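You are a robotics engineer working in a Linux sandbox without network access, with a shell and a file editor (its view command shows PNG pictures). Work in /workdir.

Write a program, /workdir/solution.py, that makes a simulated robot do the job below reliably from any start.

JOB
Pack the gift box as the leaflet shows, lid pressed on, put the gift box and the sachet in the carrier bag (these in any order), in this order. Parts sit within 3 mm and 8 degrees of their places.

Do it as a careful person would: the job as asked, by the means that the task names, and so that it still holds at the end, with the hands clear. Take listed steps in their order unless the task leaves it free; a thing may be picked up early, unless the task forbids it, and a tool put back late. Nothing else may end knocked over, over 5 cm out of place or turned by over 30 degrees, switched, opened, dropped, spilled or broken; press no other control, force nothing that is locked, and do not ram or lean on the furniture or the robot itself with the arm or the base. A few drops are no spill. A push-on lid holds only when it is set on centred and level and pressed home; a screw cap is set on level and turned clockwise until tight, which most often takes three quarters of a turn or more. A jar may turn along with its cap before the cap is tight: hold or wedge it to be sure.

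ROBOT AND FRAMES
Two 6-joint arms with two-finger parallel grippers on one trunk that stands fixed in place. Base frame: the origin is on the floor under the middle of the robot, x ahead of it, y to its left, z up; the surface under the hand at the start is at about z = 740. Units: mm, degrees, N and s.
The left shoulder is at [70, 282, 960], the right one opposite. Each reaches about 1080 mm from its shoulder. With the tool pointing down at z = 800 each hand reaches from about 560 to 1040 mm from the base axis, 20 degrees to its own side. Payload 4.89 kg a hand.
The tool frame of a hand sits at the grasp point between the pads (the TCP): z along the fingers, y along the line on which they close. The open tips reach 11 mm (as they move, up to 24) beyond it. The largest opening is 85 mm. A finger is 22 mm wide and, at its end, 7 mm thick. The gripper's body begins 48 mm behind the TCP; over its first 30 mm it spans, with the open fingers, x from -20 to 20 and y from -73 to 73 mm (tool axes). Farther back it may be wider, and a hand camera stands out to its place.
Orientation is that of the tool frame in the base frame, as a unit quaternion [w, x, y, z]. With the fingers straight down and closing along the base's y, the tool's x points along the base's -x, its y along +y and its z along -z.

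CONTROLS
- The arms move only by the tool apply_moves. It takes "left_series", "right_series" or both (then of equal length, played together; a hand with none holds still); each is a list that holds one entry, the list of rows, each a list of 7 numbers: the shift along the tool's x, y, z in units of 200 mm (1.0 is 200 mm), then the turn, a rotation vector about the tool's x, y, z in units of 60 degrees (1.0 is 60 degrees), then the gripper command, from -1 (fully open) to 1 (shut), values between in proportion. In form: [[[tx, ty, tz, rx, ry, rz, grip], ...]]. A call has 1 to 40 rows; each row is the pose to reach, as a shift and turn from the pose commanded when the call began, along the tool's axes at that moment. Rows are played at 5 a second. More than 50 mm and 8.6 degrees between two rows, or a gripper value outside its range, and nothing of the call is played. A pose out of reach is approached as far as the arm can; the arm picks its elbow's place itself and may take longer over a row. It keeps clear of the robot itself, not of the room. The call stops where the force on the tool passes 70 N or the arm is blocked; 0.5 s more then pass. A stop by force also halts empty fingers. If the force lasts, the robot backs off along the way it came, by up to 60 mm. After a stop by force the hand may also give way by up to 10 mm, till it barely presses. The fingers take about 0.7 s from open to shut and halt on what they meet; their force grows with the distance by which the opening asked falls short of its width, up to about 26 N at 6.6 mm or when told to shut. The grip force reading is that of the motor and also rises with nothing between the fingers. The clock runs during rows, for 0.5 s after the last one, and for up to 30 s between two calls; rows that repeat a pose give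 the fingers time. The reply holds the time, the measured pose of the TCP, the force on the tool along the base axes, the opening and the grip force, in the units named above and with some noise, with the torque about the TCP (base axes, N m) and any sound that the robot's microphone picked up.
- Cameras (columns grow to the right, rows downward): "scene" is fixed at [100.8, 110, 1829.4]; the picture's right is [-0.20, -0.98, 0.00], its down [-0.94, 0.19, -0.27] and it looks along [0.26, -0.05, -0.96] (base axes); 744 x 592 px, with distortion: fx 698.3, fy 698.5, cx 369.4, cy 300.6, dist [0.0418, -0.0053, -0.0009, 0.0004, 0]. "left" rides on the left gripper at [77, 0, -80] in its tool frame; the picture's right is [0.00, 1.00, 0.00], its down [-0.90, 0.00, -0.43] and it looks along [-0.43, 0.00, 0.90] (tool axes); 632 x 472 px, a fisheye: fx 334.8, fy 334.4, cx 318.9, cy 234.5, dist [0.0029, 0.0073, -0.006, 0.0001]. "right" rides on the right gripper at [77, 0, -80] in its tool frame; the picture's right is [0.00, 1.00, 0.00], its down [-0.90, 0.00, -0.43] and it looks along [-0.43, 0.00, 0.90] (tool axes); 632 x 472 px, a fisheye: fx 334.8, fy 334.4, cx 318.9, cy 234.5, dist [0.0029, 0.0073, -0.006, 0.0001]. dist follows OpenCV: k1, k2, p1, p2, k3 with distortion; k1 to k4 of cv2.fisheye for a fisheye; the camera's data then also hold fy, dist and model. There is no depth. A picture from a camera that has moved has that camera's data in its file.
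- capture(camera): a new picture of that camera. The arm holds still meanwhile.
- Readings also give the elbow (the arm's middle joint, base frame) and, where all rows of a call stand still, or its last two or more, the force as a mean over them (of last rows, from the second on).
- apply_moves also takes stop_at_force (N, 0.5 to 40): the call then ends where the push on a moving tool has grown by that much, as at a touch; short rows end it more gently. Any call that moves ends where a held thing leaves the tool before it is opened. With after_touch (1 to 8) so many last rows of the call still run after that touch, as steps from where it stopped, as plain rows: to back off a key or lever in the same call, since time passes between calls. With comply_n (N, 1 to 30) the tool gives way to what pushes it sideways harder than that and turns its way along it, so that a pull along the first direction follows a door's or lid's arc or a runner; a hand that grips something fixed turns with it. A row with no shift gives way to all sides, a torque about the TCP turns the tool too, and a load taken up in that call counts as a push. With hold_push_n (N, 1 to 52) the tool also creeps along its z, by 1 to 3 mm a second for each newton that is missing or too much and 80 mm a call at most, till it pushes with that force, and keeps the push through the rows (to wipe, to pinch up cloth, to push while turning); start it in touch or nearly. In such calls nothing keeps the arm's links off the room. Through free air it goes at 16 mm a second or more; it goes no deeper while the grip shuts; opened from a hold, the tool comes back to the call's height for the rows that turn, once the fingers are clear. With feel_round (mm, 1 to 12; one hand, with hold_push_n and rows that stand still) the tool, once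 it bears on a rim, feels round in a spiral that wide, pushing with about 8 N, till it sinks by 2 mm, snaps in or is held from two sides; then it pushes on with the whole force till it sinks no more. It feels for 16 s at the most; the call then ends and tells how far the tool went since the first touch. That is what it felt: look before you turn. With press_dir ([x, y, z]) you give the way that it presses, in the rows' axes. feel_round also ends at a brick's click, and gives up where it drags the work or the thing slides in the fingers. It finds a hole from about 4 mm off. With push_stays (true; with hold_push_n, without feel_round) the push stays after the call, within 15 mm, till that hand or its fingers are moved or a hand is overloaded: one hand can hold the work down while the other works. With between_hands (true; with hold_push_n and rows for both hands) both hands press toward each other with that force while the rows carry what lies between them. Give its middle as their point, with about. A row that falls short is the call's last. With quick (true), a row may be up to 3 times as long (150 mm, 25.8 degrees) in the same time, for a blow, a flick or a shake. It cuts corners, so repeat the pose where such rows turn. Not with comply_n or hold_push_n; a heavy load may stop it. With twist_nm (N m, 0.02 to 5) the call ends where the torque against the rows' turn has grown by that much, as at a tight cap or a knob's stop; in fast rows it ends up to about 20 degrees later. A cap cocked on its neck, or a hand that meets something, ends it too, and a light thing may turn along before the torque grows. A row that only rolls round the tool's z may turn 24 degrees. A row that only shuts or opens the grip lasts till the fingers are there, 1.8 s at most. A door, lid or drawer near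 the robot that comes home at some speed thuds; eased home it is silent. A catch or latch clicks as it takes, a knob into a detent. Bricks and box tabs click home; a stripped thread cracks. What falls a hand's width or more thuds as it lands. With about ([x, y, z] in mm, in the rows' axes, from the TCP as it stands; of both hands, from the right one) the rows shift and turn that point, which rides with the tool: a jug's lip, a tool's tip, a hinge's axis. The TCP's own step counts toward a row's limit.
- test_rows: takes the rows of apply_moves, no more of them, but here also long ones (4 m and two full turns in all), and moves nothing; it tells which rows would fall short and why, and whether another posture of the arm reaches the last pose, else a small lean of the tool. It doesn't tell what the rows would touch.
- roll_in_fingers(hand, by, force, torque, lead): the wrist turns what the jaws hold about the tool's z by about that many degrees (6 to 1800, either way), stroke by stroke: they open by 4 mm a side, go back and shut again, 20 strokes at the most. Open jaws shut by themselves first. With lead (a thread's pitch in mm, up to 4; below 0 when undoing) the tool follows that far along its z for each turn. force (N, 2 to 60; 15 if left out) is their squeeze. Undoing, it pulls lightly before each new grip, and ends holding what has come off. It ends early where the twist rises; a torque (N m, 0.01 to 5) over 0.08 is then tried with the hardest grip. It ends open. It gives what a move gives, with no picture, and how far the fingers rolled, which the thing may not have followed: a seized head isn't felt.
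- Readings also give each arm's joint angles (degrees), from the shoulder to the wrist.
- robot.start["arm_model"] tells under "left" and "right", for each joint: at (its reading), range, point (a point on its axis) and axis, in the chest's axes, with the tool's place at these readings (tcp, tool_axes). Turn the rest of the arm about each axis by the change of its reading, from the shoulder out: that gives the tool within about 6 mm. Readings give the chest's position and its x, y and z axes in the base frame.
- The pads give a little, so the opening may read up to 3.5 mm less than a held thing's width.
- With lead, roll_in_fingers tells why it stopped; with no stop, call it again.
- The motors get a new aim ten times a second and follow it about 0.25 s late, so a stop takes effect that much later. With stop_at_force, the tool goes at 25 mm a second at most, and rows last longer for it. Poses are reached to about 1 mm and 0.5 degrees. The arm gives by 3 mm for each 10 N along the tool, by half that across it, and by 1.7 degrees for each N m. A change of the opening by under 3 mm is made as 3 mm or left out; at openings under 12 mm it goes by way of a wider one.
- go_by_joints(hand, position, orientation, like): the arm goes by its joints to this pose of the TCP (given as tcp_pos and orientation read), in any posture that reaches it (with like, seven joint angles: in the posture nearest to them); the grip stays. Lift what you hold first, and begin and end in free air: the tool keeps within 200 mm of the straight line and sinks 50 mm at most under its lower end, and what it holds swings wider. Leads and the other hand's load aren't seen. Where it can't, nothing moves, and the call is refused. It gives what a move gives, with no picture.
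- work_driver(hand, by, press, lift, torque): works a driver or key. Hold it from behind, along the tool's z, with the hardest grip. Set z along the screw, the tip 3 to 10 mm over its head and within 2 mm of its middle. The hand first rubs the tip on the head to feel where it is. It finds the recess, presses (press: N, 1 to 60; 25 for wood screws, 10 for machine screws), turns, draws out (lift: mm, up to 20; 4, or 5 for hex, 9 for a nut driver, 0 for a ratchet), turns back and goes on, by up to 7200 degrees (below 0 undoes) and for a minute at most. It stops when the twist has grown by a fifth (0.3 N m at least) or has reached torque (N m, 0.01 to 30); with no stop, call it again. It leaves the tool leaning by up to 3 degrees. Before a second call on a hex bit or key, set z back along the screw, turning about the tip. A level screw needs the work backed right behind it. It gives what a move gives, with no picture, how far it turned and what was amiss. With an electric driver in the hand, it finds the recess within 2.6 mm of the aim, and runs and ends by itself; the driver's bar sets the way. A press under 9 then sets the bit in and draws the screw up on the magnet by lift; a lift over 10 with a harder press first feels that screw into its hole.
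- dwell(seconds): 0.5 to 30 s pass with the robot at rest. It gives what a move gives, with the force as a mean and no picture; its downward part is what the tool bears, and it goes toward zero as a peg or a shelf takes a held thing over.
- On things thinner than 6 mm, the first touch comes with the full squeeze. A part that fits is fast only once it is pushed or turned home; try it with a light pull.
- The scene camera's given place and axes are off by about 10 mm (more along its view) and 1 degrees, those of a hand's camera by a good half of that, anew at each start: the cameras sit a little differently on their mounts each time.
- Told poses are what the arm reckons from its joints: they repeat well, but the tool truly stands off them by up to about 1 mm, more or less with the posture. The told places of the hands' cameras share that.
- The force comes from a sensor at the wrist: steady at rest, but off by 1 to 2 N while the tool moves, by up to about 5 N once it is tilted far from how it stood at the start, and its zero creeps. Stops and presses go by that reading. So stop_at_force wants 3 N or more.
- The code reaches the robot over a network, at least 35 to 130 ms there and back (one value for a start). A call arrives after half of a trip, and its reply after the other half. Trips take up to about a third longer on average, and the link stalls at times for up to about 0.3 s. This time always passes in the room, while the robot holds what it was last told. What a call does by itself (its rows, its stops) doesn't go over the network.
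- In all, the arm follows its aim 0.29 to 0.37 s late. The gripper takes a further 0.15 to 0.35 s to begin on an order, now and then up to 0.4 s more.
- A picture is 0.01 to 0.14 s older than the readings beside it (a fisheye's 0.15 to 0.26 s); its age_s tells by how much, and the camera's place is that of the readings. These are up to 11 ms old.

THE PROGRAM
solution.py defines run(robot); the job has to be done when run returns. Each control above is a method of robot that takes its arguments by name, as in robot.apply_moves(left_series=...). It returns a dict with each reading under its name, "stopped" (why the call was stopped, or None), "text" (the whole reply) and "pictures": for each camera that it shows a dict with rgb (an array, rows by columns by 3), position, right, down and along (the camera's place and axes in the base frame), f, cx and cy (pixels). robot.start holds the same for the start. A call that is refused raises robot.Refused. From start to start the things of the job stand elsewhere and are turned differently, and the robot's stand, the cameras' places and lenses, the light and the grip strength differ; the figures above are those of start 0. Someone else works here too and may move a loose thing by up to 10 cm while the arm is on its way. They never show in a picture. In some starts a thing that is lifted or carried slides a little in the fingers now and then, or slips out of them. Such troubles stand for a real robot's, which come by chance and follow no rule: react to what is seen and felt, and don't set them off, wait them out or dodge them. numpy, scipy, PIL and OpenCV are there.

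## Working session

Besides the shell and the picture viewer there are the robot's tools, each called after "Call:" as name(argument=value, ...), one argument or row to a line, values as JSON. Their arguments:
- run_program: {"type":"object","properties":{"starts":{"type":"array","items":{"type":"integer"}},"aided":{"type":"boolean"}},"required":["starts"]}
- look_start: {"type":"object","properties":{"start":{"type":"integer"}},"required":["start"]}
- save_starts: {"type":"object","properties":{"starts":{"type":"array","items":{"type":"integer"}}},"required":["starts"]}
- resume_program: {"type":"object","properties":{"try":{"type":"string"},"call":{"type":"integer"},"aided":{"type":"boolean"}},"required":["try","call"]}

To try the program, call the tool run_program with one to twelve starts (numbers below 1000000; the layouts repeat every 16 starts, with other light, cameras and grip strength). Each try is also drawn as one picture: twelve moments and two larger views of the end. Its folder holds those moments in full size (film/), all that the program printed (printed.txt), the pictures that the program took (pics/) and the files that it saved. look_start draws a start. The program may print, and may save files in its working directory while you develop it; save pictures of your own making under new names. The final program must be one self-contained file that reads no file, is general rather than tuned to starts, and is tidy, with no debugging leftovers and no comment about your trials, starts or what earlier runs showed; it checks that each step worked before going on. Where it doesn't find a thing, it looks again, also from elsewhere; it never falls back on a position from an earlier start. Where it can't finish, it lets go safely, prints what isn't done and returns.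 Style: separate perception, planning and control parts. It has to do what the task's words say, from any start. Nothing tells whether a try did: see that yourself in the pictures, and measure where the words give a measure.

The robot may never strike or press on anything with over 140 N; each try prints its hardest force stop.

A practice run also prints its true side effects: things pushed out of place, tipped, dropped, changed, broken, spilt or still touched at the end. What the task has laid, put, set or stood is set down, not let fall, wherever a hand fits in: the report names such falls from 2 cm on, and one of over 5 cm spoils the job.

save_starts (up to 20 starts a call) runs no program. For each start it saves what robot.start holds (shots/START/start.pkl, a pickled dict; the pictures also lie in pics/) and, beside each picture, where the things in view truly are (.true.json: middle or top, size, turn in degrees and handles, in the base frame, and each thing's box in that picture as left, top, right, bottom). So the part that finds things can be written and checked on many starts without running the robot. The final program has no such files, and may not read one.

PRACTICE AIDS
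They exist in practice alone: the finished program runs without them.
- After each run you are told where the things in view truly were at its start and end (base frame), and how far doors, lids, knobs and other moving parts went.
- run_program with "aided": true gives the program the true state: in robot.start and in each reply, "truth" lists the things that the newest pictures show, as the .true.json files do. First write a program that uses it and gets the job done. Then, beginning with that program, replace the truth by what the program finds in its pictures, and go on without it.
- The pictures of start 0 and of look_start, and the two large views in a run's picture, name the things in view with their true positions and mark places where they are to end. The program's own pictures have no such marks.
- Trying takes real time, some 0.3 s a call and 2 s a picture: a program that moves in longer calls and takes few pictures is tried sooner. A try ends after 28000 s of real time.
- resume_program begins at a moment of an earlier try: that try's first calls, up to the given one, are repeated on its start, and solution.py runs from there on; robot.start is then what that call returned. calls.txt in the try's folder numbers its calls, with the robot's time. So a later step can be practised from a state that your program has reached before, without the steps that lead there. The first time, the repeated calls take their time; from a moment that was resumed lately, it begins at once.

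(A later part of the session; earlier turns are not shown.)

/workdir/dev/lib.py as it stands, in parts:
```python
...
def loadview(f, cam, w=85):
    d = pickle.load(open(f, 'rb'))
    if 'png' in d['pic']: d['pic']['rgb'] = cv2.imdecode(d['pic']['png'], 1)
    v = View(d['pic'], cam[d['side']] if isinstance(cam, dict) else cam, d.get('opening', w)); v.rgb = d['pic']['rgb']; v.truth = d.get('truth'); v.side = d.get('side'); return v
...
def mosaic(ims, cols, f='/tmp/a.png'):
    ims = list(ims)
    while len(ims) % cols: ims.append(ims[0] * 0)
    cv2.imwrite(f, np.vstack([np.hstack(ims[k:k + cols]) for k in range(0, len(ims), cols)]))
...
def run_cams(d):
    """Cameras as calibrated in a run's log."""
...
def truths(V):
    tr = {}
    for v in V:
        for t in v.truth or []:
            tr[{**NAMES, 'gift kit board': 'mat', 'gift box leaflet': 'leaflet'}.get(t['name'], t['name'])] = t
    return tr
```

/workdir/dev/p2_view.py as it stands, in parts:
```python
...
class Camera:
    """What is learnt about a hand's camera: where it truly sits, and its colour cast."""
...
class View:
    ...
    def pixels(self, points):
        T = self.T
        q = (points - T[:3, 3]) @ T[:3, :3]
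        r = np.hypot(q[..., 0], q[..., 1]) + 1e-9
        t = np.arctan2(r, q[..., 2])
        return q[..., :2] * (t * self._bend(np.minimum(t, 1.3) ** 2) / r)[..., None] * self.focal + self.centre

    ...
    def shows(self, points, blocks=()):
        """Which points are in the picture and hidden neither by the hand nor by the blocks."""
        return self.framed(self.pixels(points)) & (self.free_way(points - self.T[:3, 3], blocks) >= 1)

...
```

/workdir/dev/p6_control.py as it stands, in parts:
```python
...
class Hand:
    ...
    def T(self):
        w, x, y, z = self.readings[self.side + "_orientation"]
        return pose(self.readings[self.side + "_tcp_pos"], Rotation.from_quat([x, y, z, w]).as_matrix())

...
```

```bash
cd /workdir && cat dev/p7_*.py dev/dbg.py; cat dev/lib.py; cat dev/brief.sh
```

```text
# ======================================================================================
# The job
# ======================================================================================

LOOSE_THINGS = ["box", "insert", "lid", "sachet", "clay mask", "night cream", "soap", "face cream", "tag"]
# How far a part sinks from the first rim that it could meet to its place.
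SINKING = {"insert": 14.0, "lid": 34.0}
PECKS = [(0, 0), (0, 0), (1.2, 0), (-1.2, 0), (0, 1.2), (0, -1.2), (2.4, 0), (-2.4, 0)]
LID_FREE_AT = 7.5
BAG_FLOOR, BAG_END = -62.0, 116.5
BOX_IN_BAG = shift(-19, 0, BAG_FLOOR + 25.5)
ABOVE_BAG = 190.0


class Job:
    """The steps of the job in their order; each is checked, and tried again after trouble."""

    def __init__(self, robot):
        self.world = World()
        self.skills = Skills(robot, self.world)
        self.planner = self.skills.planner
        self.bagged = {}
        self.calibrated = set()
        self.failures = collections.Counter()

    def run(self):
        steps = [("find the things", self.survey)]
        steps += [(f"pack the {name}", functools.partial(self.pack, name)) for name in PLACES]
        steps += [("put the box into the bag", self.bag_box), ("put the sachet into the bag", self.bag_sachet)]
        self.skills.leave_start()
        while steps and self.persist(*steps[0]):
            steps.pop(0)
        self.withdraw()
        print("Not done: " + ", ".join(title for title, _ in steps) if steps else "The job is done.")

    def persist(self, title, step, tries=7):
        for attempt in range(tries):
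            try:
                LOG("=====", title, attempt)
                if attempt:
                    self.skills.back_off()
                    self.look_again(attempt)
                step()
                return True
            except Trouble as trouble:
                print(f"Trying to {title}: {trouble}.")
                LOG("TROUBLE", trouble, DUMP(self))
        return False

    def withdraw(self):
        """Puts down what is still held and takes the hands clear."""
        skills = self.skills
        with contextlib.suppress(Trouble):
            skills.back_off()
            if skills.load:
                self.put_aside()
        with contextlib.suppress(Trouble):
            skills.park()

    # ---- Finding the things

    def survey(self):
        world, skills = self.world, self.skills
        if "left" not in self.calibrated:
            skills.use("left")
            views = []
            for y in (330, 190, 50, -90):
                skills.travel(tool_down((360, y, 1000), -90, 15))
                views.append(skills.look())
            balance_colours(skills.hand.camera, views, [(250, 600), (-100, 350)])
            world.find_mat(views)
            for name in ("box", "insert"):
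                if not world.find(name, views, world.areas()):
                    raise Trouble(f"the {name} is not in view")
            self.calibrate("left", views)
            world.fit_fixture("mat", views, [world.poses["mat"]], (12, 8))
            self.find_leaflet()
            self.look_again(0)
        self.calibrate("right")
        self.find_bag()

    def calibrate(self, side, views=()):
        """Learns where a hand's camera truly sits, from five sides of the box and the insert."""
        world, skills, sign = self.world, self.skills, SIDES[side]
        if side in self.calibrated:
            return
        skills.use(side)
        names = ["insert", "box"]
        middle = np.mean([world.where(name)[:3, 3] for name in names], axis=0)
        sights = [(-50, 0, 80, 10, 240), (0, 60, 0, 15, 210), (0, -60, 0, -20, 260), (30, 0, -85, -10, 190),
                  (-70, 0, -85, 15, 290)]
        around = skills.look_from([(middle + (x, y, 0), yaw * sign, pitch, far) for x, y, yaw, pitch, far in sights])
        camera = skills.hand.camera
        if len(around) < 4:
            raise Trouble("there is no room to look at the box from all sides")
        balance_colours(camera, around, [(c - 150, c + 150) for c in world.beside_mat(0, 0)[:2]])
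        level = [SHAPES[name].resting(Z, heading(world.poses[name][:3, 0]), (*world.poses[name][:2, 3], MAT_TOP))
                 for name in names]
        poses = calibrate(camera, [*views, *around], [(SHAPES[name], T) for name, T in zip(names, level)])
        LOG("calibrated", side, pose_error(camera.correction, np.eye(4)), np.zeros(1), camera.gain, poses and [ERR(n, T) for n, T in zip(names, poses)])
        if not poses:
            raise Trouble("the pictures of the box and the insert do not agree")
        world.poses.update(zip(names, poses))
        camera.margin = 2.0
        self.calibrated.add(side)

    def find_leaflet(self):
        """The leaflet is in the hands' way and tells where the wall is; unseen, it is taken to be near."""
        world, skills = self.world, self.skills
        views = []
        for y in (-100, 60):
            with contextlib.suppress(NoWay):
                skills.travel(pose(world.beside_mat(30, y, 1000)) @ turn(Y, -35) @ tool_down((0, 0, 0), -90, 10))
                views.append(skills.look())
        if views:
            starts = [world.leaflet_at(x, y) for x in range(190, 320, 40) for y in range(-320, 90, 40)]
            world.fit_fixture("leaflet", views, starts, (25, 14, 7))

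    def find_bag(self):
        world, skills = self.world, self.skills
        skills.use("right")
        guess = world.last_seen.get("bag", world.beside_mat(15, -430))
        target = np.array([*(world.poses["bag"][:2, 3] if "bag" in world.poses else guess[:2]), TABLE_TOP + 80])
        views = skills.look_from([(target, 90, 25, 330), (target + (0, 60, 0), 90, 30, 300), (target + (0, 40, 0), -90, -5, 330)])
        if not ("bag" in world.poses and world.refit("bag", views)) and not world.find("bag", views, world.areas(target)[1:2]):
            raise Trouble("the bag is not in view")
        if world.poses["bag"][1, 0] < 0:
            world.poses["bag"] = world.poses["bag"] @ turn(Z, 180)
        if world.side_wall is None:
            world.side_wall = world.poses["bag"][1, 3] - 262

    def missing(self):
        held = [self.skills.load.name] if self.skills.load else []
        return [name for name in LOOSE_THINGS if name not in (*self.world.poses, *self.world.packed, *self.bagged, *held)]

    def look_again(self, attempt):
        """Looks over the table, checks each thing's place and searches for those that are gone."""
        world, skills = self.world, self.skills
        if "left" not in self.calibrated:
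            return
        swing = 25 * (attempt % 3) * (-1) ** attempt
        sights = [(world.beside_mat(x, y, MAT_TOP), yaw + swing, pitch, 310) for x, y, yaw, pitch in
                  [(0, -130, -90, 15), (0, 40, -90, 10), (20, 230, -90, 10), (40, 220, 0, -5), (0, -60, 0, 0), (40, 150, 80, 5)]]
        views = []
        for side in sorted(self.calibrated, key=lambda side: side != skills.hand.side)[:1 if skills.load else 2]:
            skills.use(side)
            views += skills.look_from(sights)
            for name in LOOSE_THINGS:
                if name in world.poses and not world.refit(name, views):
                    world.forget(name)
            for name in self.missing():
                world.find(name, views, world.areas(world.likely_place(name)))
            if not self.missing():
                break

    # ---- Carrying

    def bring(self, name, goal):
        """Takes a thing and, if need be, sets it down on the way; returns the carry that ends at the goal."""
        world, skills, planner = self.world, self.skills, self.planner
        if skills.load and skills.load.name != name:
            self.put_aside()
        for _ in range(5):
            if skills.load:
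                start = {(skills.hand.side, skills.load.grasp): Hold(skills.hand.T @ skills.load.T, 0.0)}
            else:
                start = planner.resting_holds(name, world.where(name))
            transfer = self.choose(name, start, goal())
            if not transfer:
                self.make_room(name, goal)
                continue
            if not skills.load:
                self.failures[name, transfer.side, transfer.grasp] += 1
                skills.pick(name, transfer)
                self.failures[name, transfer.side, transfer.grasp] -= 1
            if transfer.final:
                return transfer
            skills.set_down(transfer.end)
        raise Trouble(f"there is no way to bring the {name} to its place")

    def choose(self, name, start, goal):
        """The best first carry from some holds to others that the robot itself finds in reach."""
        skills = self.skills

        def dislike(transfer):
            return (transfer.cost + 0.3 * (transfer.side != skills.hand.side)
                    + 0.7 * self.failures[name, transfer.side, transfer.grasp])

        for direct in (True, False):
            transfers = sorted(self.planner.transfers(name, start, goal, direct), key=dislike)
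            LOG(name, "holds", len(start), len(goal), "transfers", [(t.side, round(float(t.cost), 1), t.final) for t in transfers[:4]])
            for transfer in transfers[:40]:
                key = transfer.side, transfer.grasp
                if key not in start:
                    continue
                skills.use(transfer.side)
                if not skills.load and not skills.reaches(transfer.start @ transfer.grasp.T):
                    del start[key]
                elif skills.reaches(transfer.end @ transfer.grasp.T):
                    return transfer
                elif transfer.final:
                    del goal[key]
        return None

    def make_room(self, name, goal):
        raise Trouble(f"there is no room to take the {name}")

    def put_aside(self):
        skills = self.skills
        start = {(skills.hand.side, skills.load.grasp): Hold(skills.hand.T @ skills.load.T, 0.0)}
        transfers = [transfer for stage in self.planner.stages(skills.load.name) for transfer in links(start, stage)]
        if not transfers:
            raise Trouble(f"there is no free place for the {skills.load.name}")
        skills.set_down(min(transfers, key=lambda transfer: transfer.cost).end)

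    # ---- Packing

    def pack(self, name):
        world, skills = self.world, self.skills
        world.where("box")
        transfer = self.bring(name, lambda: self.planner.seat_holds(name))
        place = inverse(world.poses["box"]) @ transfer.end
        skills.hand.snapped = False
        self.lower_into_box(name, place)
        skills.let_go(30 if name == "lid" else 55)
        if name == "lid":
            height = skills.press_down(carry(world.poses["box"] @ place, 20.5 * Z), (8, 12, 17, 23))
            LOG("snapped", skills.hand.snapped, "height %.1f" % height)
        skills.hand.fingers(70)
        if name == "insert" and place[0, 0] < 0:
            world.poses["box"] = world.poses["box"] @ turn(Z, 180)
        error = world.seat_error(name, [skills.look()])
        if name == "lid":
            world.poses["box"] = world.poses["box"] @ shift(z=16.5)
        world.set_packed(world.packed + [name])

    def lower_into_box(self, name, place):
        """Aims the load by sight and lowers it by feel; where it meets a rim, tries a little to one side."""
        world, skills, hand = self.world, self.skills, self.skills.hand
        sinking = SINKING.get(name, 24.0)

        def aim(x, y, z):
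            return world.poses["box"] @ shift(x, y, z) @ place @ inverse(skills.load.T)

        toward_robot = -np.sign(world.poses["box"][0, 1])
        looks = [(75 * toward_robot, 36), (40 * toward_robot, 14)] if name == "lid" else [(0, 55), (0, 6)]
        for attempt, (x, y) in enumerate(PECKS):
            views = []
            for aside, above in looks * (attempt < 2):
                (hand.glide if views else skills.travel)(aim(0, aside, sinking + above))
                views.append(skills.look())
                skills.measure_load(views[-1])
                skills.measure("box", views)
            for _ in range(2):
                hand.glide(aim(x, y, sinking + (8 if name == "lid" else 3)), 15)
            LOG("aim error", pose_error(hand.T, aim(x, y, sinking + (8 if name == "lid" else 3))))
            short = hand.feel(aim(x, y, -4), 4.5) - 4
            LOG(name, "PECK", attempt, "short %.1f" % short)
            skills.check_load()
            if short < (LID_FREE_AT if name == "lid" else sinking / 2):
                return
            hand.glide(aim(x, y, sinking + 6), 10)
        self.put_aside()
        raise Trouble(f"the {name} does not go into its place")

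    # ---- Bagging

    def lower_into_bag(self, name, place, tolerance):
        world, skills = self.world, self.skills
        if skills.load and "bag" not in world.poses:
            self.put_aside()
        if not skills.load:
            self.find_bag()

        def goal():
            poses = [world.where("bag") @ place @ flip for flip in world.shapes[name].symmetries]
            holds = [self.planner.holds([T], SEATING_GRASPS[name], [name, "bag"], ABOVE_BAG) for T in poses]
            if name == "box":
                return next(h for T, h in zip(poses, holds) if (T @ SEATING_GRASPS[name][0].T)[1, 0] > 0)
            return self.planner.holds(poses, SEATING_GRASPS[name], [name, "bag"], ABOVE_BAG)

        transfer = self.bring(name, goal)
        hand, place = skills.hand, inverse(world.poses["bag"]) @ transfer.end

        def aim(z):
            return shift(z=z) @ world.poses["bag"] @ place @ inverse(skills.load.T)

        skills.travel(shift(x=-110) @ aim(ABOVE_BAG + 75))
        skills.measure("bag", [skills.look()])
        skills.travel(aim(ABOVE_BAG))
        skills.measure_load(skills.look())
        for _ in range(2):
            hand.glide(aim(ABOVE_BAG))
        short = hand.feel(aim(-6), 3.5, 4) - 6
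        LOG(name, "BAG short %.1f" % short)
        if short > tolerance:
            hand.glide(aim(ABOVE_BAG), 10)
            raise Trouble(f"the {name} met something on its way into the bag")
        skills.check_load()

    def bag_box(self):
        world, skills = self.world, self.skills
        self.lower_into_bag("box", BOX_IN_BAG, 6)
        self.bagged["box"] = inverse(world.poses["bag"]) @ skills.let_go(32)
        skills.hand.fingers(0)
        skills.hand.glide(at_height(skills.hand.T, 1010), 15)

    def bag_sachet(self):
        world, skills = self.world, self.skills
        gap = (self.bagged["box"][0, 3] + 95 + BAG_END) / 2
        self.lower_into_bag("sachet", shift(gap, 0, BAG_FLOOR + 47.5) @ turn(Z, 90), 12)
        self.bagged["sachet"] = inverse(world.poses["bag"]) @ skills.let_go(60)
        skills.hand.glide(at_height(skills.hand.T, 1010), 15)
        skills.hand.fingers(WIDEST)
        skills.look()
        self.find_bag()


def run(robot):
    Job(robot).run()

# ---- development hooks ----
import pickle as _pk, time as _tm
np.set_printoptions(precision=2, suppress=True, linewidth=170)
_LOG = open('log.txt', 'w'); _N = [0, 0]; _T0 = _tm.time()
_TRUE = {}
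_NAMES = {'gift box': 'box', 'black box insert': 'insert', 'mini face cream pot': 'face cream', 'mini clay mask pot': 'clay mask', 'mini night cream pot': 'night cream', 'pink guest soap': 'soap', 'small thank-you tag': 'tag', 'gold box lid': 'lid', 'sachet': 'sachet', 'carrier bag': 'bag', 'gift kit board': 'mat', 'gift box leaflet': 'leaflet'}
def LOG(*a, **k):
    print(*a, file=_LOG, flush=True, **k)
def ERR(name, T):
    return (T[:3, 3] - _TRUE[name]['centre']).round(1) if name in _TRUE else T[:3, 3].round(1)
def DUMP(job):
    s = job.skills; f = 'w%03d.pkl' % _N[0]
    _pk.dump(dict(poses=job.world.poses, packed=job.world.packed, side_wall=job.world.side_wall, side=s.hand.side, T=s.hand.T, opening=s.hand.opening, load=s.load and (s.load.name, s.load.T)), open(f, 'wb'))
    return f
_IN = [0.0]
class _Spy:
    def __init__(s, r): s.r = r; s.start = r.start; s.Refused = r.Refused; s.last = dict(r.start)
    def __getattr__(s, name):
        def call(**kw):
            _N[0] += 1
            t0 = _tm.time()
            rep = getattr(s.r, name)(**kw)
            _IN[0] += _tm.time() - t0
            for t in rep.get('truth') or []:
                n = _NAMES.get(t['name'], t['name'])
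                if n in _TRUE and np.linalg.norm(np.subtract(t['centre'], _TRUE[n]['centre'])) > 3 and t['centre'][2] < 800 and _TRUE[n]['centre'][2] < 800: LOG('TRUTH', n, _TRUE[n]['centre'], '->', t['centre'], t.get('tilt'))
                _TRUE[n] = t
            if name == 'capture':
                c = kw['camera']; p = dict(rep['pictures'][c]); rgb = np.asarray(p.pop('rgb'))
                p['png'] = cv2.imencode('.png', rgb)[1]
                _pk.dump({'pic': p, 'opening': s.last.get(c + '_opening'), 'side': c, 'truth': rep.get('truth')}, open('v%03d.pkl' % _N[0], 'wb'))
                LOG('#%d' % _N[0], 'capture', c)
            elif name == 'test_rows':
                if 'every row' not in rep['text']: LOG('#%d' % _N[0], 'test', rep['text'][:200])
            else:
                s.last.update(rep)
                h = 'left' if 'left_series' in kw or kw.get('hand') == 'left' else 'right'
                extra = [l for l in rep['text'].split('\n') if not l.startswith(('left', 'right', 'chest', 'clock')) or 'short' in l]
                LOG('#%d' % _N[0], 't%.1f' % rep['clock'], h, {k: v for k, v in kw.items() if 'series' not in k} or '', rep[h + '_tcp_pos'], 'F', rep[h + '_ft_force'], *(['M', rep[h + '_ft_torque']] if len(kw) > 1 else []), 'w', rep[h + '_opening'], rep[h + '_gripper_force'], rep['stopped'] or '', extra or '')
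            return rep
        return call
_run = run
def run(robot):
    try: _run(_Spy(robot))
    finally: LOG('real', round(_tm.time() - _T0), 'in calls', round(_IN[0]), 'cpu', round(_tm.process_time()), 'calls', _N[0])
import glob, pickle, json, sys, time, os
src = ''.join(open(f).read() for f in sorted(glob.glob('/workdir/dev/p[0-9]*_*.py')))
exec(compile(src, 'sol', 'exec'), globals())
np.set_printoptions(precision=2, suppress=True, linewidth=170)
NAMES = {'gift box': 'box', 'black box insert': 'insert', 'mini face cream pot': 'face cream', 'mini clay mask pot': 'clay mask', 'mini night cream pot': 'night cream', 'pink guest soap': 'soap', 'small thank-you tag': 'tag', 'gold box lid': 'lid', 'sachet': 'sachet', 'carrier bag': 'bag'}
def truth_of(s):
    out = {}
    for c in ('scene', 'left', 'right'):
        for t in json.load(open(f'/workdir/shots/{s % 16}/pics/000_{c}.true.json'))['things']:
            if t['name'] in NAMES: out.setdefault(NAMES[t['name']], t)
    return out
def tpose(t): return pose(t['centre']) @ turn(Z, t.get('yaw', -90))
def toolpose(st, h):
    q = st[h + '_orientation']; return pose(st[h + '_tcp_pos'], Rotation.from_quat(list(q[1:]) + [q[0]]).as_matrix())
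def loadview(f, cam, w=85):
    d = pickle.load(open(f, 'rb'))
    if 'png' in d['pic']: d['pic']['rgb'] = cv2.imdecode(d['pic']['png'], 1)
    v = View(d['pic'], cam[d['side']] if isinstance(cam, dict) else cam, d.get('opening', w)); v.rgb = d['pic']['rgb']; v.truth = d.get('truth'); v.side = d.get('side'); return v
def overlay(view, items, scale=3, size=None, centre=None, gamma=0.8, blocks=()):
    im = cv2.resize((255 * np.clip(view.raw / 255, 0, 1) ** gamma).astype(np.uint8)[..., ::-1].copy(), None, fx=scale, fy=scale, interpolation=cv2.INTER_CUBIC)
    for shape, T in items:
        e = find_edges(view, shape, T, 1.5, blocks)
        for uv, w, o in zip(view.pixels(e.points), e.weight / e.expected, e.offset):
            cv2.circle(im, tuple(int(round(x * 4)) for x in (uv + 0.5) * scale - 0.5), 4, (0, 255, 0) if w > 0.3 and abs(o) < 1 else (0, 0, 255), -1, shift=2)
    if size:
        c = (view.pixels(items[0][1][:3, 3]) if centre is None else np.array(centre)) * scale
        im = cv2.getRectSubPix(im, size, (float(c[0]), float(c[1])))
    return im
def mosaic(ims, cols, f='/tmp/a.png'):
    ims = list(ims)
    while len(ims) % cols: ims.append(ims[0] * 0)
    cv2.imwrite(f, np.vstack([np.hstack(ims[k:k + cols]) for k in range(0, len(ims), cols)]))
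def survey_dir(s): return glob.glob(f'/workdir/runs/0[01][09]_start{s}')[0]
def survey(s, cams=None):
    cams = cams or {'left': Camera(), 'right': Camera()}
    V = [loadview(f, cams) for f in sorted(glob.glob(survey_dir(s) + '/v*.pkl'))]
    tr = {}
    for v in V:
        for t in v.truth:
            tr.setdefault({**NAMES, 'gift kit board': 'mat', 'gift box leaflet': 'leaflet'}.get(t['name'], t['name']), t)
    return cams, V[:7], V[7:], tr
def calibrated(s):
    c = pickle.load(open('/workdir/dev/cal_survey.pkl', 'rb'))[s]
    return survey(s, {h: Camera(T, margin=2) for h, T in c.items()})
def true_pose(n, t):
    T = tpose(t)
    if n == 'mat': T[2, 3] = 743
    if n == 'leaflet': T = shift(-23, 0, 1) @ T @ turn(X, 60)
    return T
QUIET = [True]
def LOG(*a, **k):
    if not QUIET[0]: print(*a, **k)
def ERR(name, T): return T[:3, 3].round(1)
def true_world(s):
    """World from the survey pictures of start s (16..31)."""
    f = f'/workdir/dev/world{s}.pkl'
    w = World()
    if not os.path.exists(f):
        cams, VL, VR, tr = calibrated(s)
        balance_colours(cams['left'], VL[:4], [(250, 600), (-100, 350)])
        for n in ('mat', 'leaflet'): w.poses[n] = true_pose(n, tr[n])
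        w.poses['bag'] = true_pose('bag', tr['bag'])
        for n in ['box', 'insert', 'lid', 'sachet', 'clay mask', 'night cream', 'soap', 'face cream', 'tag']:
            assert w.find(n, VL, w.areas(tr[n]['centre'])[(1 if n in ('box', 'insert', 'lid', 'sachet') else 0):]), n
        pickle.dump(w.poses, open(f, 'wb'))
    w.poses = pickle.load(open(f, 'rb')); w.side_wall = w.poses['bag'][1, 3] - 262
    return w
def run_cams(d):
    """Cameras as calibrated in a run's log."""
    import re
    cams = {'left': Camera(), 'right': Camera()}
    for l in open(d + '/log.txt'):
        if l.startswith('calibrated'):
            a = [np.array(x.split(), float) for x in re.findall(r'\[([-\d\.\s]+)\]', l)[:3]]
            cams[l.split()[1]] = Camera(pose(a[0][:3], twist(a[0])[:3, :3]), a[2], 2.0)
    return cams
def run_views(d, nums, cams=None):
    cams = cams or run_cams(d)
    return [loadview(f'{d}/v{n:03d}.pkl', cams) for n in nums]
def truths(V):
    tr = {}
    for v in V:
        for t in v.truth or []:
            tr[{**NAMES, 'gift kit board': 'mat', 'gift box leaflet': 'leaflet'}.get(t['name'], t['name'])] = t
    return tr
#!/bin/sh
# brief.sh run_dir : key lines only
grep -E "TROUBLE|PECK|snapped|BAG|SEAT|calibrat|heard|real|left the tool|blocked" runs/$1/log.txt | sed -E 's/^(#[0-9]+) t[0-9.]+ (left|right) /\1 \2/; s/stopped in row.*(left the tool|blocked).*/\1/' | cut -c1-${2:-130}
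```

```bash
cd /workdir && for n in insert "face cream" "clay mask" "night cream" soap tag lid; do echo "$n: $(grep -h "^$n PECK" runs/01[3-5]_start*/log.txt | awk '{printf "%s:%s ", $(NF-2), $NF}')"; done; grep -h "snapped" runs/01[3-5]_start*/log.txt | tr '\n' ';'; echo; grep -h "BAG" runs/01[3-5]_start*/log.txt | tr '\n' ';'; echo; grep -h "lifted, weight" runs/01[3-5]_start*/log.txt | sed 's/ error.*//' | awk -F' lifted, weight ' '{a[$1]=a[$1]" "$2} END{for(k in a) print k, a[k]}'; grep -n -A14 "box BAG" runs/015_start8/log.txt | cut -c1-220
```

```text
insert: 0:13.3 1:-0.4 0:-0.1 0:6.6 1:0.4 0:0.5 0:0.3 0:0.7 0:0.2 0:0.6 0:13.0 1:13.5 2:6.2 0:0.6 0:0.8 0:0.3 0:6.7 0:0.5 0:-0.0 
face cream: 0:2.4 0:1.5 0:1.7 0:3.1 0:2.4 0:2.0 0:1.3 0:2.5 0:1.7 0:1.9 0:0.8 0:1.9 0:1.7 0:1.6 
clay mask: 0:2.8 0:1.4 0:2.0 0:2.7 0:2.1 0:1.0 0:1.4 0:3.2 0:2.2 0:2.1 0:0.8 0:-0.5 0:1.9 0:1.1 
night cream: 0:1.9 0:1.6 0:1.3 0:1.8 0:0.9 0:1.6 0:0.7 0:2.0 0:1.1 0:1.4 0:0.2 0:-2.7 0:0.5 0:0.4 
soap: 0:0.3 0:2.2 0:0.3 0:1.8 0:0.9 0:1.3 0:2.2 0:0.6 0:0.5 0:1.5 0:9.6 0:1.6 0:1.1 
tag: 0:-0.3 0:-0.0 0:-0.2 0:-0.4 0:-0.1 0:-0.6 0:6.1 0:-0.1 0:1.2 0:-0.2 0:-0.2 0:0.4 
lid: 0:-0.2 0:1.6 0:6.4 0:2.1 0:-0.9 0:10.8 1:14.7 2:14.0 3:14.7 4:14.8 5:14.0 6:13.2 7:14.0 0:12.1 0:14.6 1:14.4 2:11.4 3:13.4 4:14.1 5:6.5 0:-0.3 0:-0.3 0:0.3 0:-0.2 0:-0.5 
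snapped True height -0.0;snapped True height -1.6;snapped True height -1.9;snapped True height -1.5;snapped True height -1.6;snapped True height 4.5;snapped True height -1.8;snapped True height 0.2;snapped True height -1.5;snapped True height -0.3;snapped True height -1.7;
box BAG short -2.0;box BAG short -3.3;box BAG short -2.5;sachet BAG short -2.8;box BAG short -2.5;box BAG short -0.2;box BAG short -0.5;box BAG short -0.2;sachet BAG short -0.6;box BAG short -0.1;sachet BAG short -0.5;box BAG short -0.3;sachet BAG short 0.0;box BAG short 1.2;box BAG short 1.5;
tag  0.20 0.10 0.90 0.20 0.60 0.80 0.40 0.80 1.00 1.00 0.80 -0.40 0.90
insert  0.10 0.80 0.20 0.60 1.10 1.20 0.70 0.70 1.60 0.30 0.90 1.20 0.70 1.50 0.90
clay mask  1.10 -0.20 0.90 1.60 0.70 1.60 1.30 1.40 1.20 1.00 1.30 1.10 1.30 1.70 1.00 0.80 0.90 0.70 0.90
sachet  1.60 1.30 1.70 0.70 1.10 1.60 1.80 1.80
lid  0.80 1.50 1.20 0.40 1.30 1.10 1.20 0.70 1.90 1.60 1.40 1.00
box  3.50 3.20 3.80 3.50 3.50 3.70 2.70 3.60 3.00 3.40 3.50
night cream  0.90 0.50 0.20 1.90 1.40 1.30 1.50 0.90 1.30 0.90 0.90 1.70 0.10 1.00 0.30 0.60 0.70 0.90
face cream  0.90 1.40 0.90 1.60 0.70 0.70 1.00 1.40 0.90 0.40 0.50 1.40 0.70 1.00 0.20 0.90 1.30
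soap  1.30 0.60 1.00 0.80 1.30 0.90 0.50 0.80 0.80 0.70 1.10 1.30 0.70 1.10 0.80 1.10 1.40 0.60 0.70
544:box BAG short 1.5
545-#407 t662.6 right  [482.5, -292.4, 789.0] F [0.0, 0.5, 0.8] w 58.0 7.5  
546-#408 t663.9 right  [482.4, -292.2, 820.8] F [0.1, 1.1, 0.7] w 64.7 0.0 stopped in row 5 (right hand): the held thing left the tool; the commanded pose is now the measured one ['stopped in row 5 (right hand): the held
547-TROUBLE what the hand held has slipped out w408.pkl
548-===== put the box into the bag 1
549-#409 t667.2 right {'stop_at_force': 8} [482.5, -294.8, 880.4] F [0.4, 0.9, 0.5] w 64.7 0.1  
550-TRUTH box [482.0, -293.0, 750.0] -> [518.0, -90.0, 776.0] 90
551-TRUTH insert [482.0, -292.0, 757.0] -> [511.0, -85.0, 775.0] 96
552-TRUTH face cream [483.0, -226.0, 765.0] -> [537.0, -25.0, 773.0] 96
553-TRUTH clay mask [482.0, -268.0, 765.0] -> [516.0, -61.0, 773.0] 96
554-TRUTH night cream [481.0, -310.0, 765.0] -> [495.0, -98.0, 773.0] 96
555-TRUTH soap [481.0, -346.0, 765.0] -> [477.0, -128.0, 773.0] 96
556-TRUTH tag [481.0, -369.0, 765.0] -> [466.0, -147.0, 773.0] 95
557-TRUTH lid [482.0, -293.0, 770.0] -> [501.0, -80.0, 776.0] 90
558-#411 t671.9 right  [442.4, -31.0, 958.8] F [0.1, 1.1, 1.7] w 64.7 0.0  
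```

```bash
cd /workdir && grep -h "SEAT" runs/01[45]_start*/log.txt | sort | awk '{$1=$1};1' | cut -c1-100 | awk 'NR%2==0' | head -60
```

```text
clay mask SEAT [ 0.04 0.83 1.26 -0.51 0.99 0.01] s 0.79 94 col 0.88
clay mask SEAT [ 0.4 0.46 1.34 -0.12 -0.1 -0.06] s 0.80 93 col 0.90
clay mask SEAT [-0.35 0.57 1.6 0.15 1.18 -0.05] s 0.79 95 col 0.90
clay mask SEAT [-0.67 0.21 0.58 -0.01 0.25 -0.11] s 0.77 93 col 0.88
clay mask SEAT [-1.08 -1.19 1.32 -0.37 0.98 -0.01] s 0.78 93 col 0.82
clay mask SEAT [-1.54 0.01 2.27 -0.47 0.96 0.04] s 0.82 94 col 0.93
face cream SEAT [-0.07 0.4 1.64 -0. 1.63 0.02] s 0.81 95 col 0.91
face cream SEAT [-0.09 1.03 1.37 -0.8 1.97 -0.01] s 0.82 92 col 0.88
face cream SEAT [-0.33 -0.65 2.13 0.44 1.39 -0.03] s 0.80 96 col 0.88
face cream SEAT [-0.78 1.22 1.98 -0.34 1.19 -0.01] s 0.86 95 col 0.85
face cream SEAT [-0.92 -0.13 1.12 -0.23 1.3 -0.07] s 0.85 93 col 0.82
face cream SEAT [-1.14 0.2 2.71 0.11 -0.17 -0.02] s 0.77 96 col 0.81
insert SEAT [ 0.98 -0.03 -0.02 0.43 -0.04 -0.39] s 0.88 330 col 0.87
insert SEAT [ 1.14 0.53 0.1 -0.19 -0.31 0.25] s 0.89 338 col 0.74
insert SEAT [-0.16 0.82 0.05 -0.67 -0.46 0.32] s 0.90 314 col 0.30
insert SEAT [-0.37 -1.49 -0.03 0.33 0.06 -0.11] s 0.90 342 col 0.60
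insert SEAT [-0.48 -1.31 -0.21 0.07 -0.35 0.05] s 0.93 329 col 0.85
insert SEAT [-1.93 0.43 4.3 0.57 -0.82 -0.21] s 0.64 323 col 0.71
lid SEAT [ 1.17 0. -0.57 -0.11 -0.08 0.24] s 0.95 140 col 0.91
lid SEAT [ 3.4 -0.25 -0.98 -0.05 -0.55 -0.26] s 0.94 140 col 1.01
lid SEAT [-0.56 -0.29 -0.15 -0.21 0.42 -0.04] s 0.65 140 col 0.80
lid SEAT [-0.8 -1.12 0.45 0.04 0.12 0.07] s 0.94 140 col 1.01
lid SEAT [-0.91 -1.23 5. 0.39 0.11 0.36] s 0.93 140 col 1.01
night cream SEAT [ 0.07 -0.17 0.47 -0.29 0.34 0.04] s 0.70 94 col 0.82
night cream SEAT [ 0.25 -0.97 0.22 0.51 -0.43 -0.04] s 0.63 94 col 0.81
night cream SEAT [ 0.47 -0.1 2.28 0.02 0.95 -0.02] s 0.66 97 col 0.86
night cream SEAT [ 1.11 -0.16 1.43 0.09 0.79 -0.05] s 0.68 95 col 0.87
night cream SEAT [ 1.2 -0.7 2.33 0.99 1.5 -0.08] s 0.63 94 col 0.91
night cream SEAT [-0.17 -0.12 -0.17 -0.55 -0.75 0. ] s 0.58 94 col 0.63
soap SEAT [ 0.09 0.59 1.8 -0.29 1.06 0.1 ] s 0.92 84 col 1.01
soap SEAT [ 0.23 0.16 1.43 0.28 -0.18 0.32] s 0.93 84 col 0.94
soap SEAT [ 0.43 -0.36 2.22 0.41 1.13 -0.35] s 0.92 84 col 1.01
soap SEAT [ 0.81 -0.34 1.03 -0.11 0.93 -0.28] s 0.92 82 col 1.01
soap SEAT [-0.01 -1.41 1.88 0.45 1.14 0.3 ] s 0.92 84 col 1.01
soap SEAT [-0.03 0.5 1.38 -0.26 -0.58 -0.3 ] s 0.94 84 col 1.01
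tag SEAT [ 0.18 0.26 1.03 -0.11 -0.27 -0.25] s 0.93 87 col 0.92
tag SEAT [-1.32 -0.58 -0.56 0.28 -0.76 -0.83] s 0.93 55 col 0.98
tag SEAT [-1.48 -0.07 0.36 0.04 -0.81 0.28] s 0.93 57 col 0.80
tag SEAT [-1.91 -0.15 0.37 0.17 -0.17 -3.65] s 0.42 60 col 0.64
tag SEAT [-2.63 -0.66 0.91 0.23 1.31 -0.9 ] s 0.91 57 col 0.98
tag SEAT [-3.62 1.04 2.36 -0.14 -3.36 -0.86] s 0.88 61 col 0.99
```

```bash
cd /workdir && grep -n "capture" runs/018_start3/log.txt | head -12 | tr '\n' ' '; cat > /tmp/t1.py <<'EOF'
exec(open('/workdir/dev/lib.py').read())
ims=[]
for d in ('runs/018_start3','runs/018_start12'):
    fs = sorted(glob.glob(d+'/v*.pkl'))
    for f in [fs[k] for k in (0,1,2,3,4,6,11,14)]:
        v = loadview(f, Camera())
        t = truths([v]).get('tag')
        c = v.pixels(np.array(t['centre'],float)) if t else np.array([320,240.])
        im = cv2.getRectSubPix(np.ascontiguousarray(v.rgb[..., ::-1]), (150,150), (float(c[0]),float(c[1])))
        ims.append(cv2.resize(im,(300,300),interpolation=cv2.INTER_CUBIC))
mosaic(ims,4)
EOF
python3 /tmp/t1.py
```

```text
4:#4 capture left 11:#11 capture left 18:#17 capture left 22:#20 capture left 24:#22 capture left 31:#27 capture left 35:#30 capture left 43:#36 capture left 46:#38 capture left 48:#40 capture left 55:#45 capture left 59:#48 capture left 
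```

View /tmp/a.png

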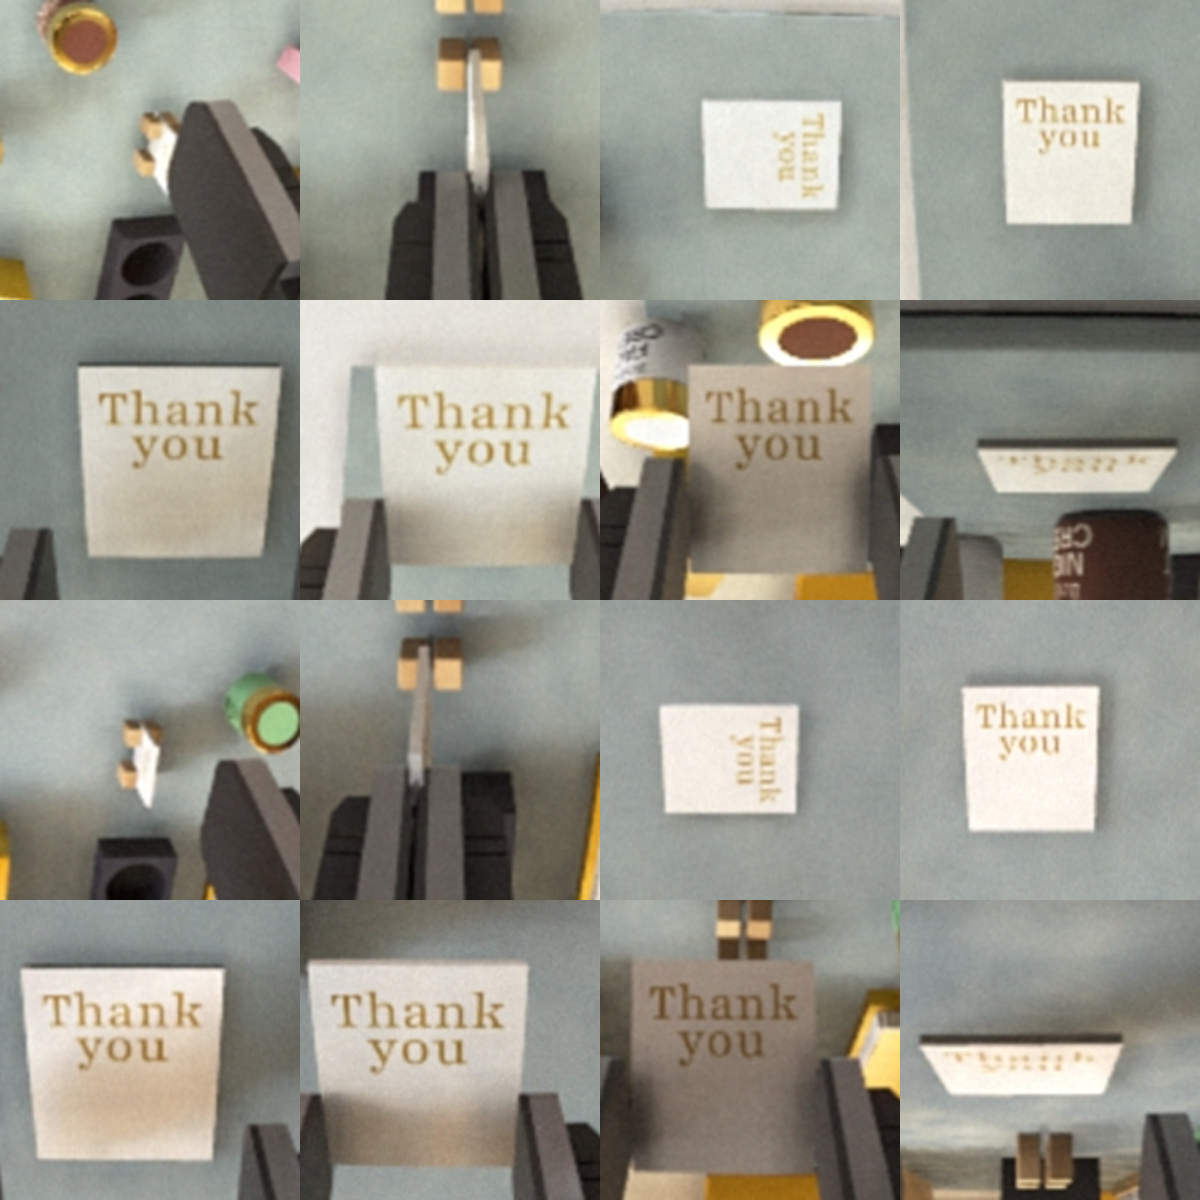

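```bash
cd /workdir && cat > /tmp/t1.py <<'EOF'
exec(open('/workdir/dev/lib.py').read())
ims=[]
for d in ('runs/014_start9','runs/015_start2'):
    cams = run_cams(d)
    fs = sorted(glob.glob(d+'/v*.pkl')); best=[]; last=None
    for f in fs:
        v = loadview(f, cams)
        t = truths([v]).get('soap')
        if not t: continue
        key=(t.get('tilt'), t.get('yaw'))
        if key!=last: print(f, t); last=key
        c3=np.array(t['centre'],float); dist=np.linalg.norm(c3-v.T[:3,3])
        if dist<215 and v.shows(c3[None]).all():
            c = v.pixels(c3)
            s=int(80*200/dist)
            im = cv2.getRectSubPix(np.ascontiguousarray(v.rgb[..., ::-1]), (s,s), (float(c[0]),float(c[1])))
            best.append(cv2.resize(im,(200,200),interpolation=cv2.INTER_CUBIC))
    ims+=best[::max(1,len(best)//12)][:12]
mosaic(ims,6)
EOF
python3 /tmp/t1.py | cut -c1-200
```

```text
runs/014_start9/v005.pkl {'name': 'pink guest soap', 'centre': [201.0, 301.0, 748.0], 'size': [16.0, 32.0, 40.0], 'yaw': 85.0, 'tilt': 90, 'foot_top_z': [740.0, 756.0]}
runs/014_start9/v250.pkl {'name': 'pink guest soap', 'centre': [358.0, 19.0, 781.0], 'size': [16.0, 32.0, 40.0], 'yaw': 62.0, 'tilt': 90, 'foot_top_z': [773.0, 789.0]}
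runs/014_start9/v259.pkl {'name': 'pink guest soap', 'centre': [359.0, 19.0, 754.0], 'size': [16.0, 32.0, 40.0], 'yaw': 4.0, 'tilt': 90, 'foot_top_z': [746.0, 762.0]}
runs/014_start9/v273.pkl {'name': 'pink guest soap', 'centre': [389.0, -55.0, 792.0], 'size': [16.0, 32.0, 40.0], 'yaw': 90.0, 'tilt': 0, 'foot_top_z': [772.0, 812.0]}
runs/014_start9/v282.pkl {'name': 'pink guest soap', 'centre': [390.0, -56.0, 766.0], 'size': [16.0, 32.0, 40.0], 'yaw': 89.0, 'tilt': 0, 'foot_top_z': [746.0, 786.0]}
runs/014_start9/v296.pkl {'name': 'pink guest soap', 'centre': [456.0, 124.0, 849.0], 'size': [16.0, 32.0, 40.0], 'yaw': -179.0, 'tilt': 0, 'foot_top_z': [829.0, 869.0]}
runs/014_start9/v400.pkl {'name': 'pink guest soap', 'centre': [273.0, -342.0, 1033.0], 'size': [16.0, 32.0, 40.0], 'yaw': 90.0, 'tilt': 0, 'foot_top_z': [1013.0, 1053.0]}
runs/015_start2/v005.pkl {'name': 'pink guest soap', 'centre': [387.0, 279.0, 766.0], 'size': [16.0, 32.0, 40.0], 'yaw': -155.0, 'tilt': 0, 'foot_top_z': [746.0, 786.0]}
runs/015_start2/v216.pkl {'name': 'pink guest soap', 'centre': [606.0, -96.0, 850.0], 'size': [16.0, 32.0, 40.0], 'yaw': -96.0, 'tilt': 0, 'foot_top_z': [830.0, 870.0]}
runs/015_start2/v218.pkl {'name': 'pink guest soap', 'centre': [607.0, -98.0, 800.0], 'size': [16.0, 32.0, 40.0], 'yaw': -96.0, 'tilt': 1, 'foot_top_z': [780.0, 820.0]}
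runs/015_start2/v225.pkl {'name': 'pink guest soap', 'centre': [607.0, -98.0, 770.0], 'size': [16.0, 32.0, 40.0], 'yaw': -96.0, 'tilt': 0, 'foot_top_z': [750.0, 790.0]}
runs/015_start2/v253.pkl {'name': 'pink guest soap', 'centre': [607.0, -98.0, 770.0], 'size': [16.0, 32.0, 40.0], 'yaw': -95.0, 'tilt': 0, 'foot_top_z': [750.0, 790.0]}
runs/015_start2/v352.pkl {'name': 'pink guest soap', 'centre': [524.0, -5.0, 948.0], 'size': [16.0, 32.0, 40.0], 'yaw': 65.0, 'tilt': 15, 'foot_top_z': [926.0, 969.0]}
runs/015_start2/v355.pkl {'name': 'pink guest soap', 'centre': [531.0, 180.0, 946.0], 'size': [16.0, 32.0, 40.0], 'yaw': 65.0, 'tilt': 11, 'foot_top_z': [925.0, 968.0]}
runs/015_start2/v358.pkl {'name': 'pink guest soap', 'centre': [552.0, 370.0, 945.0], 'size': [16.0, 32.0, 40.0], 'yaw': 65.0, 'tilt': 10, 'foot_top_z': [924.0, 966.0]}
runs/015_start2/v361.pkl {'name': 'pink guest soap', 'centre': [471.0, 335.0, 930.0], 'size': [16.0, 32.0, 40.0], 'yaw': 175.0, 'tilt': 5, 'foot_top_z': [909.0, 950.0]}
runs/015_start2/v364.pkl {'name': 'pink guest soap', 'centre': [454.0, 77.0, 936.0], 'size': [16.0, 32.0, 40.0], 'yaw': 155.0, 'tilt': 1, 'foot_top_z': [916.0, 956.0]}
runs/015_start2/v367.pkl {'name': 'pink guest soap', 'centre': [526.0, 215.0, 941.0], 'size': [16.0, 32.0, 40.0], 'yaw': -125.0, 'tilt': 5, 'foot_top_z': [920.0, 961.0]}
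runs/015_start2/v371.pkl {'name': 'pink guest soap', 'centre': [422.0, -288.0, 1032.0], 'size': [16.0, 32.0, 40.0], 'yaw': 91.0, 'tilt': 0, 'foot_top_z': [1011.0, 1052.0]}
runs/015_start2/v374.pkl {'name': 'pink guest soap', 'centre': [530.0, -289.0, 954.0], 'size': [16.0, 32.0, 40.0], 'yaw': 90.0, 'tilt': 1, 'foot_top_z': [934.0, 975.0]}
runs/015_start2/v386.pkl {'name': 'pink guest soap', 'centre': [530.0, -288.0, 764.0], 'size': [16.0, 32.0, 40.0], 'yaw': 90.0, 'tilt': 0, 'foot_top_z': [744.0, 784.0]}
```

View /tmp/a.png

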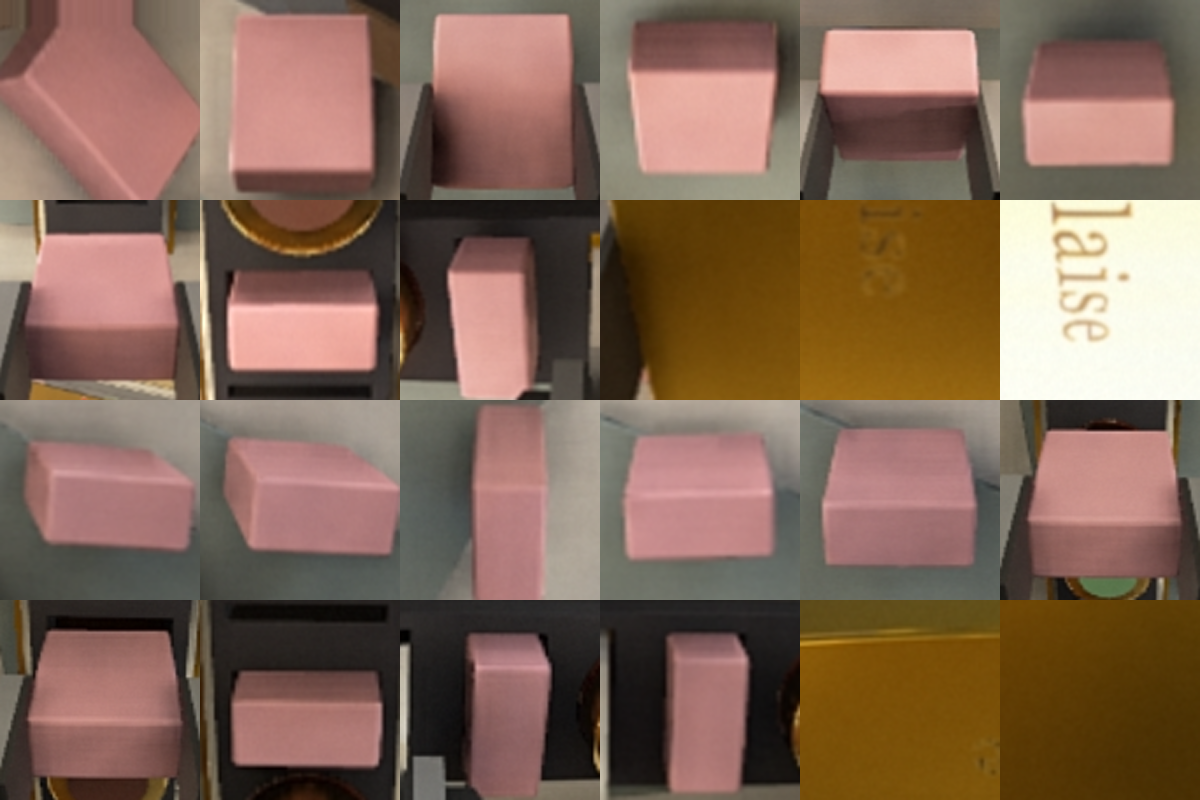

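```bash
cd /workdir && grep -A60 "put the box into the bag 0" runs/015_start12/log.txt | grep -c . ; cat > /tmp/t1.py <<'EOF'
exec(open('/workdir/dev/lib.py').read())
ims=[]
for d in ('runs/015_start12','runs/015_start4'):
    fs = sorted(glob.glob(d+'/v*.pkl'))
    print([f[-8:] for f in fs[-16:]])
    for k in (-14,-13,-9,-6,-4,-3):
        v = loadview(fs[k], Camera())
        ims.append(cv2.resize(np.ascontiguousarray(v.rgb[..., ::-1]),(474,354),interpolation=cv2.INTER_AREA))
mosaic(ims,3)
EOF
python3 /tmp/t1.py | cut -c1-300
```

```text
61
['v331.pkl', 'v333.pkl', 'v342.pkl', 'v345.pkl', 'v357.pkl', 'v360.pkl', 'v364.pkl', 'v370.pkl', 'v374.pkl', 'v376.pkl', 'v384.pkl', 'v387.pkl', 'v396.pkl', 'v399.pkl', 'v402.pkl', 'v406.pkl']
['v357.pkl', 'v360.pkl', 'v364.pkl', 'v367.pkl', 'v379.pkl', 'v382.pkl', 'v386.pkl', 'v391.pkl', 'v395.pkl', 'v397.pkl', 'v405.pkl', 'v408.pkl', 'v417.pkl', 'v420.pkl', 'v423.pkl', 'v427.pkl']
```

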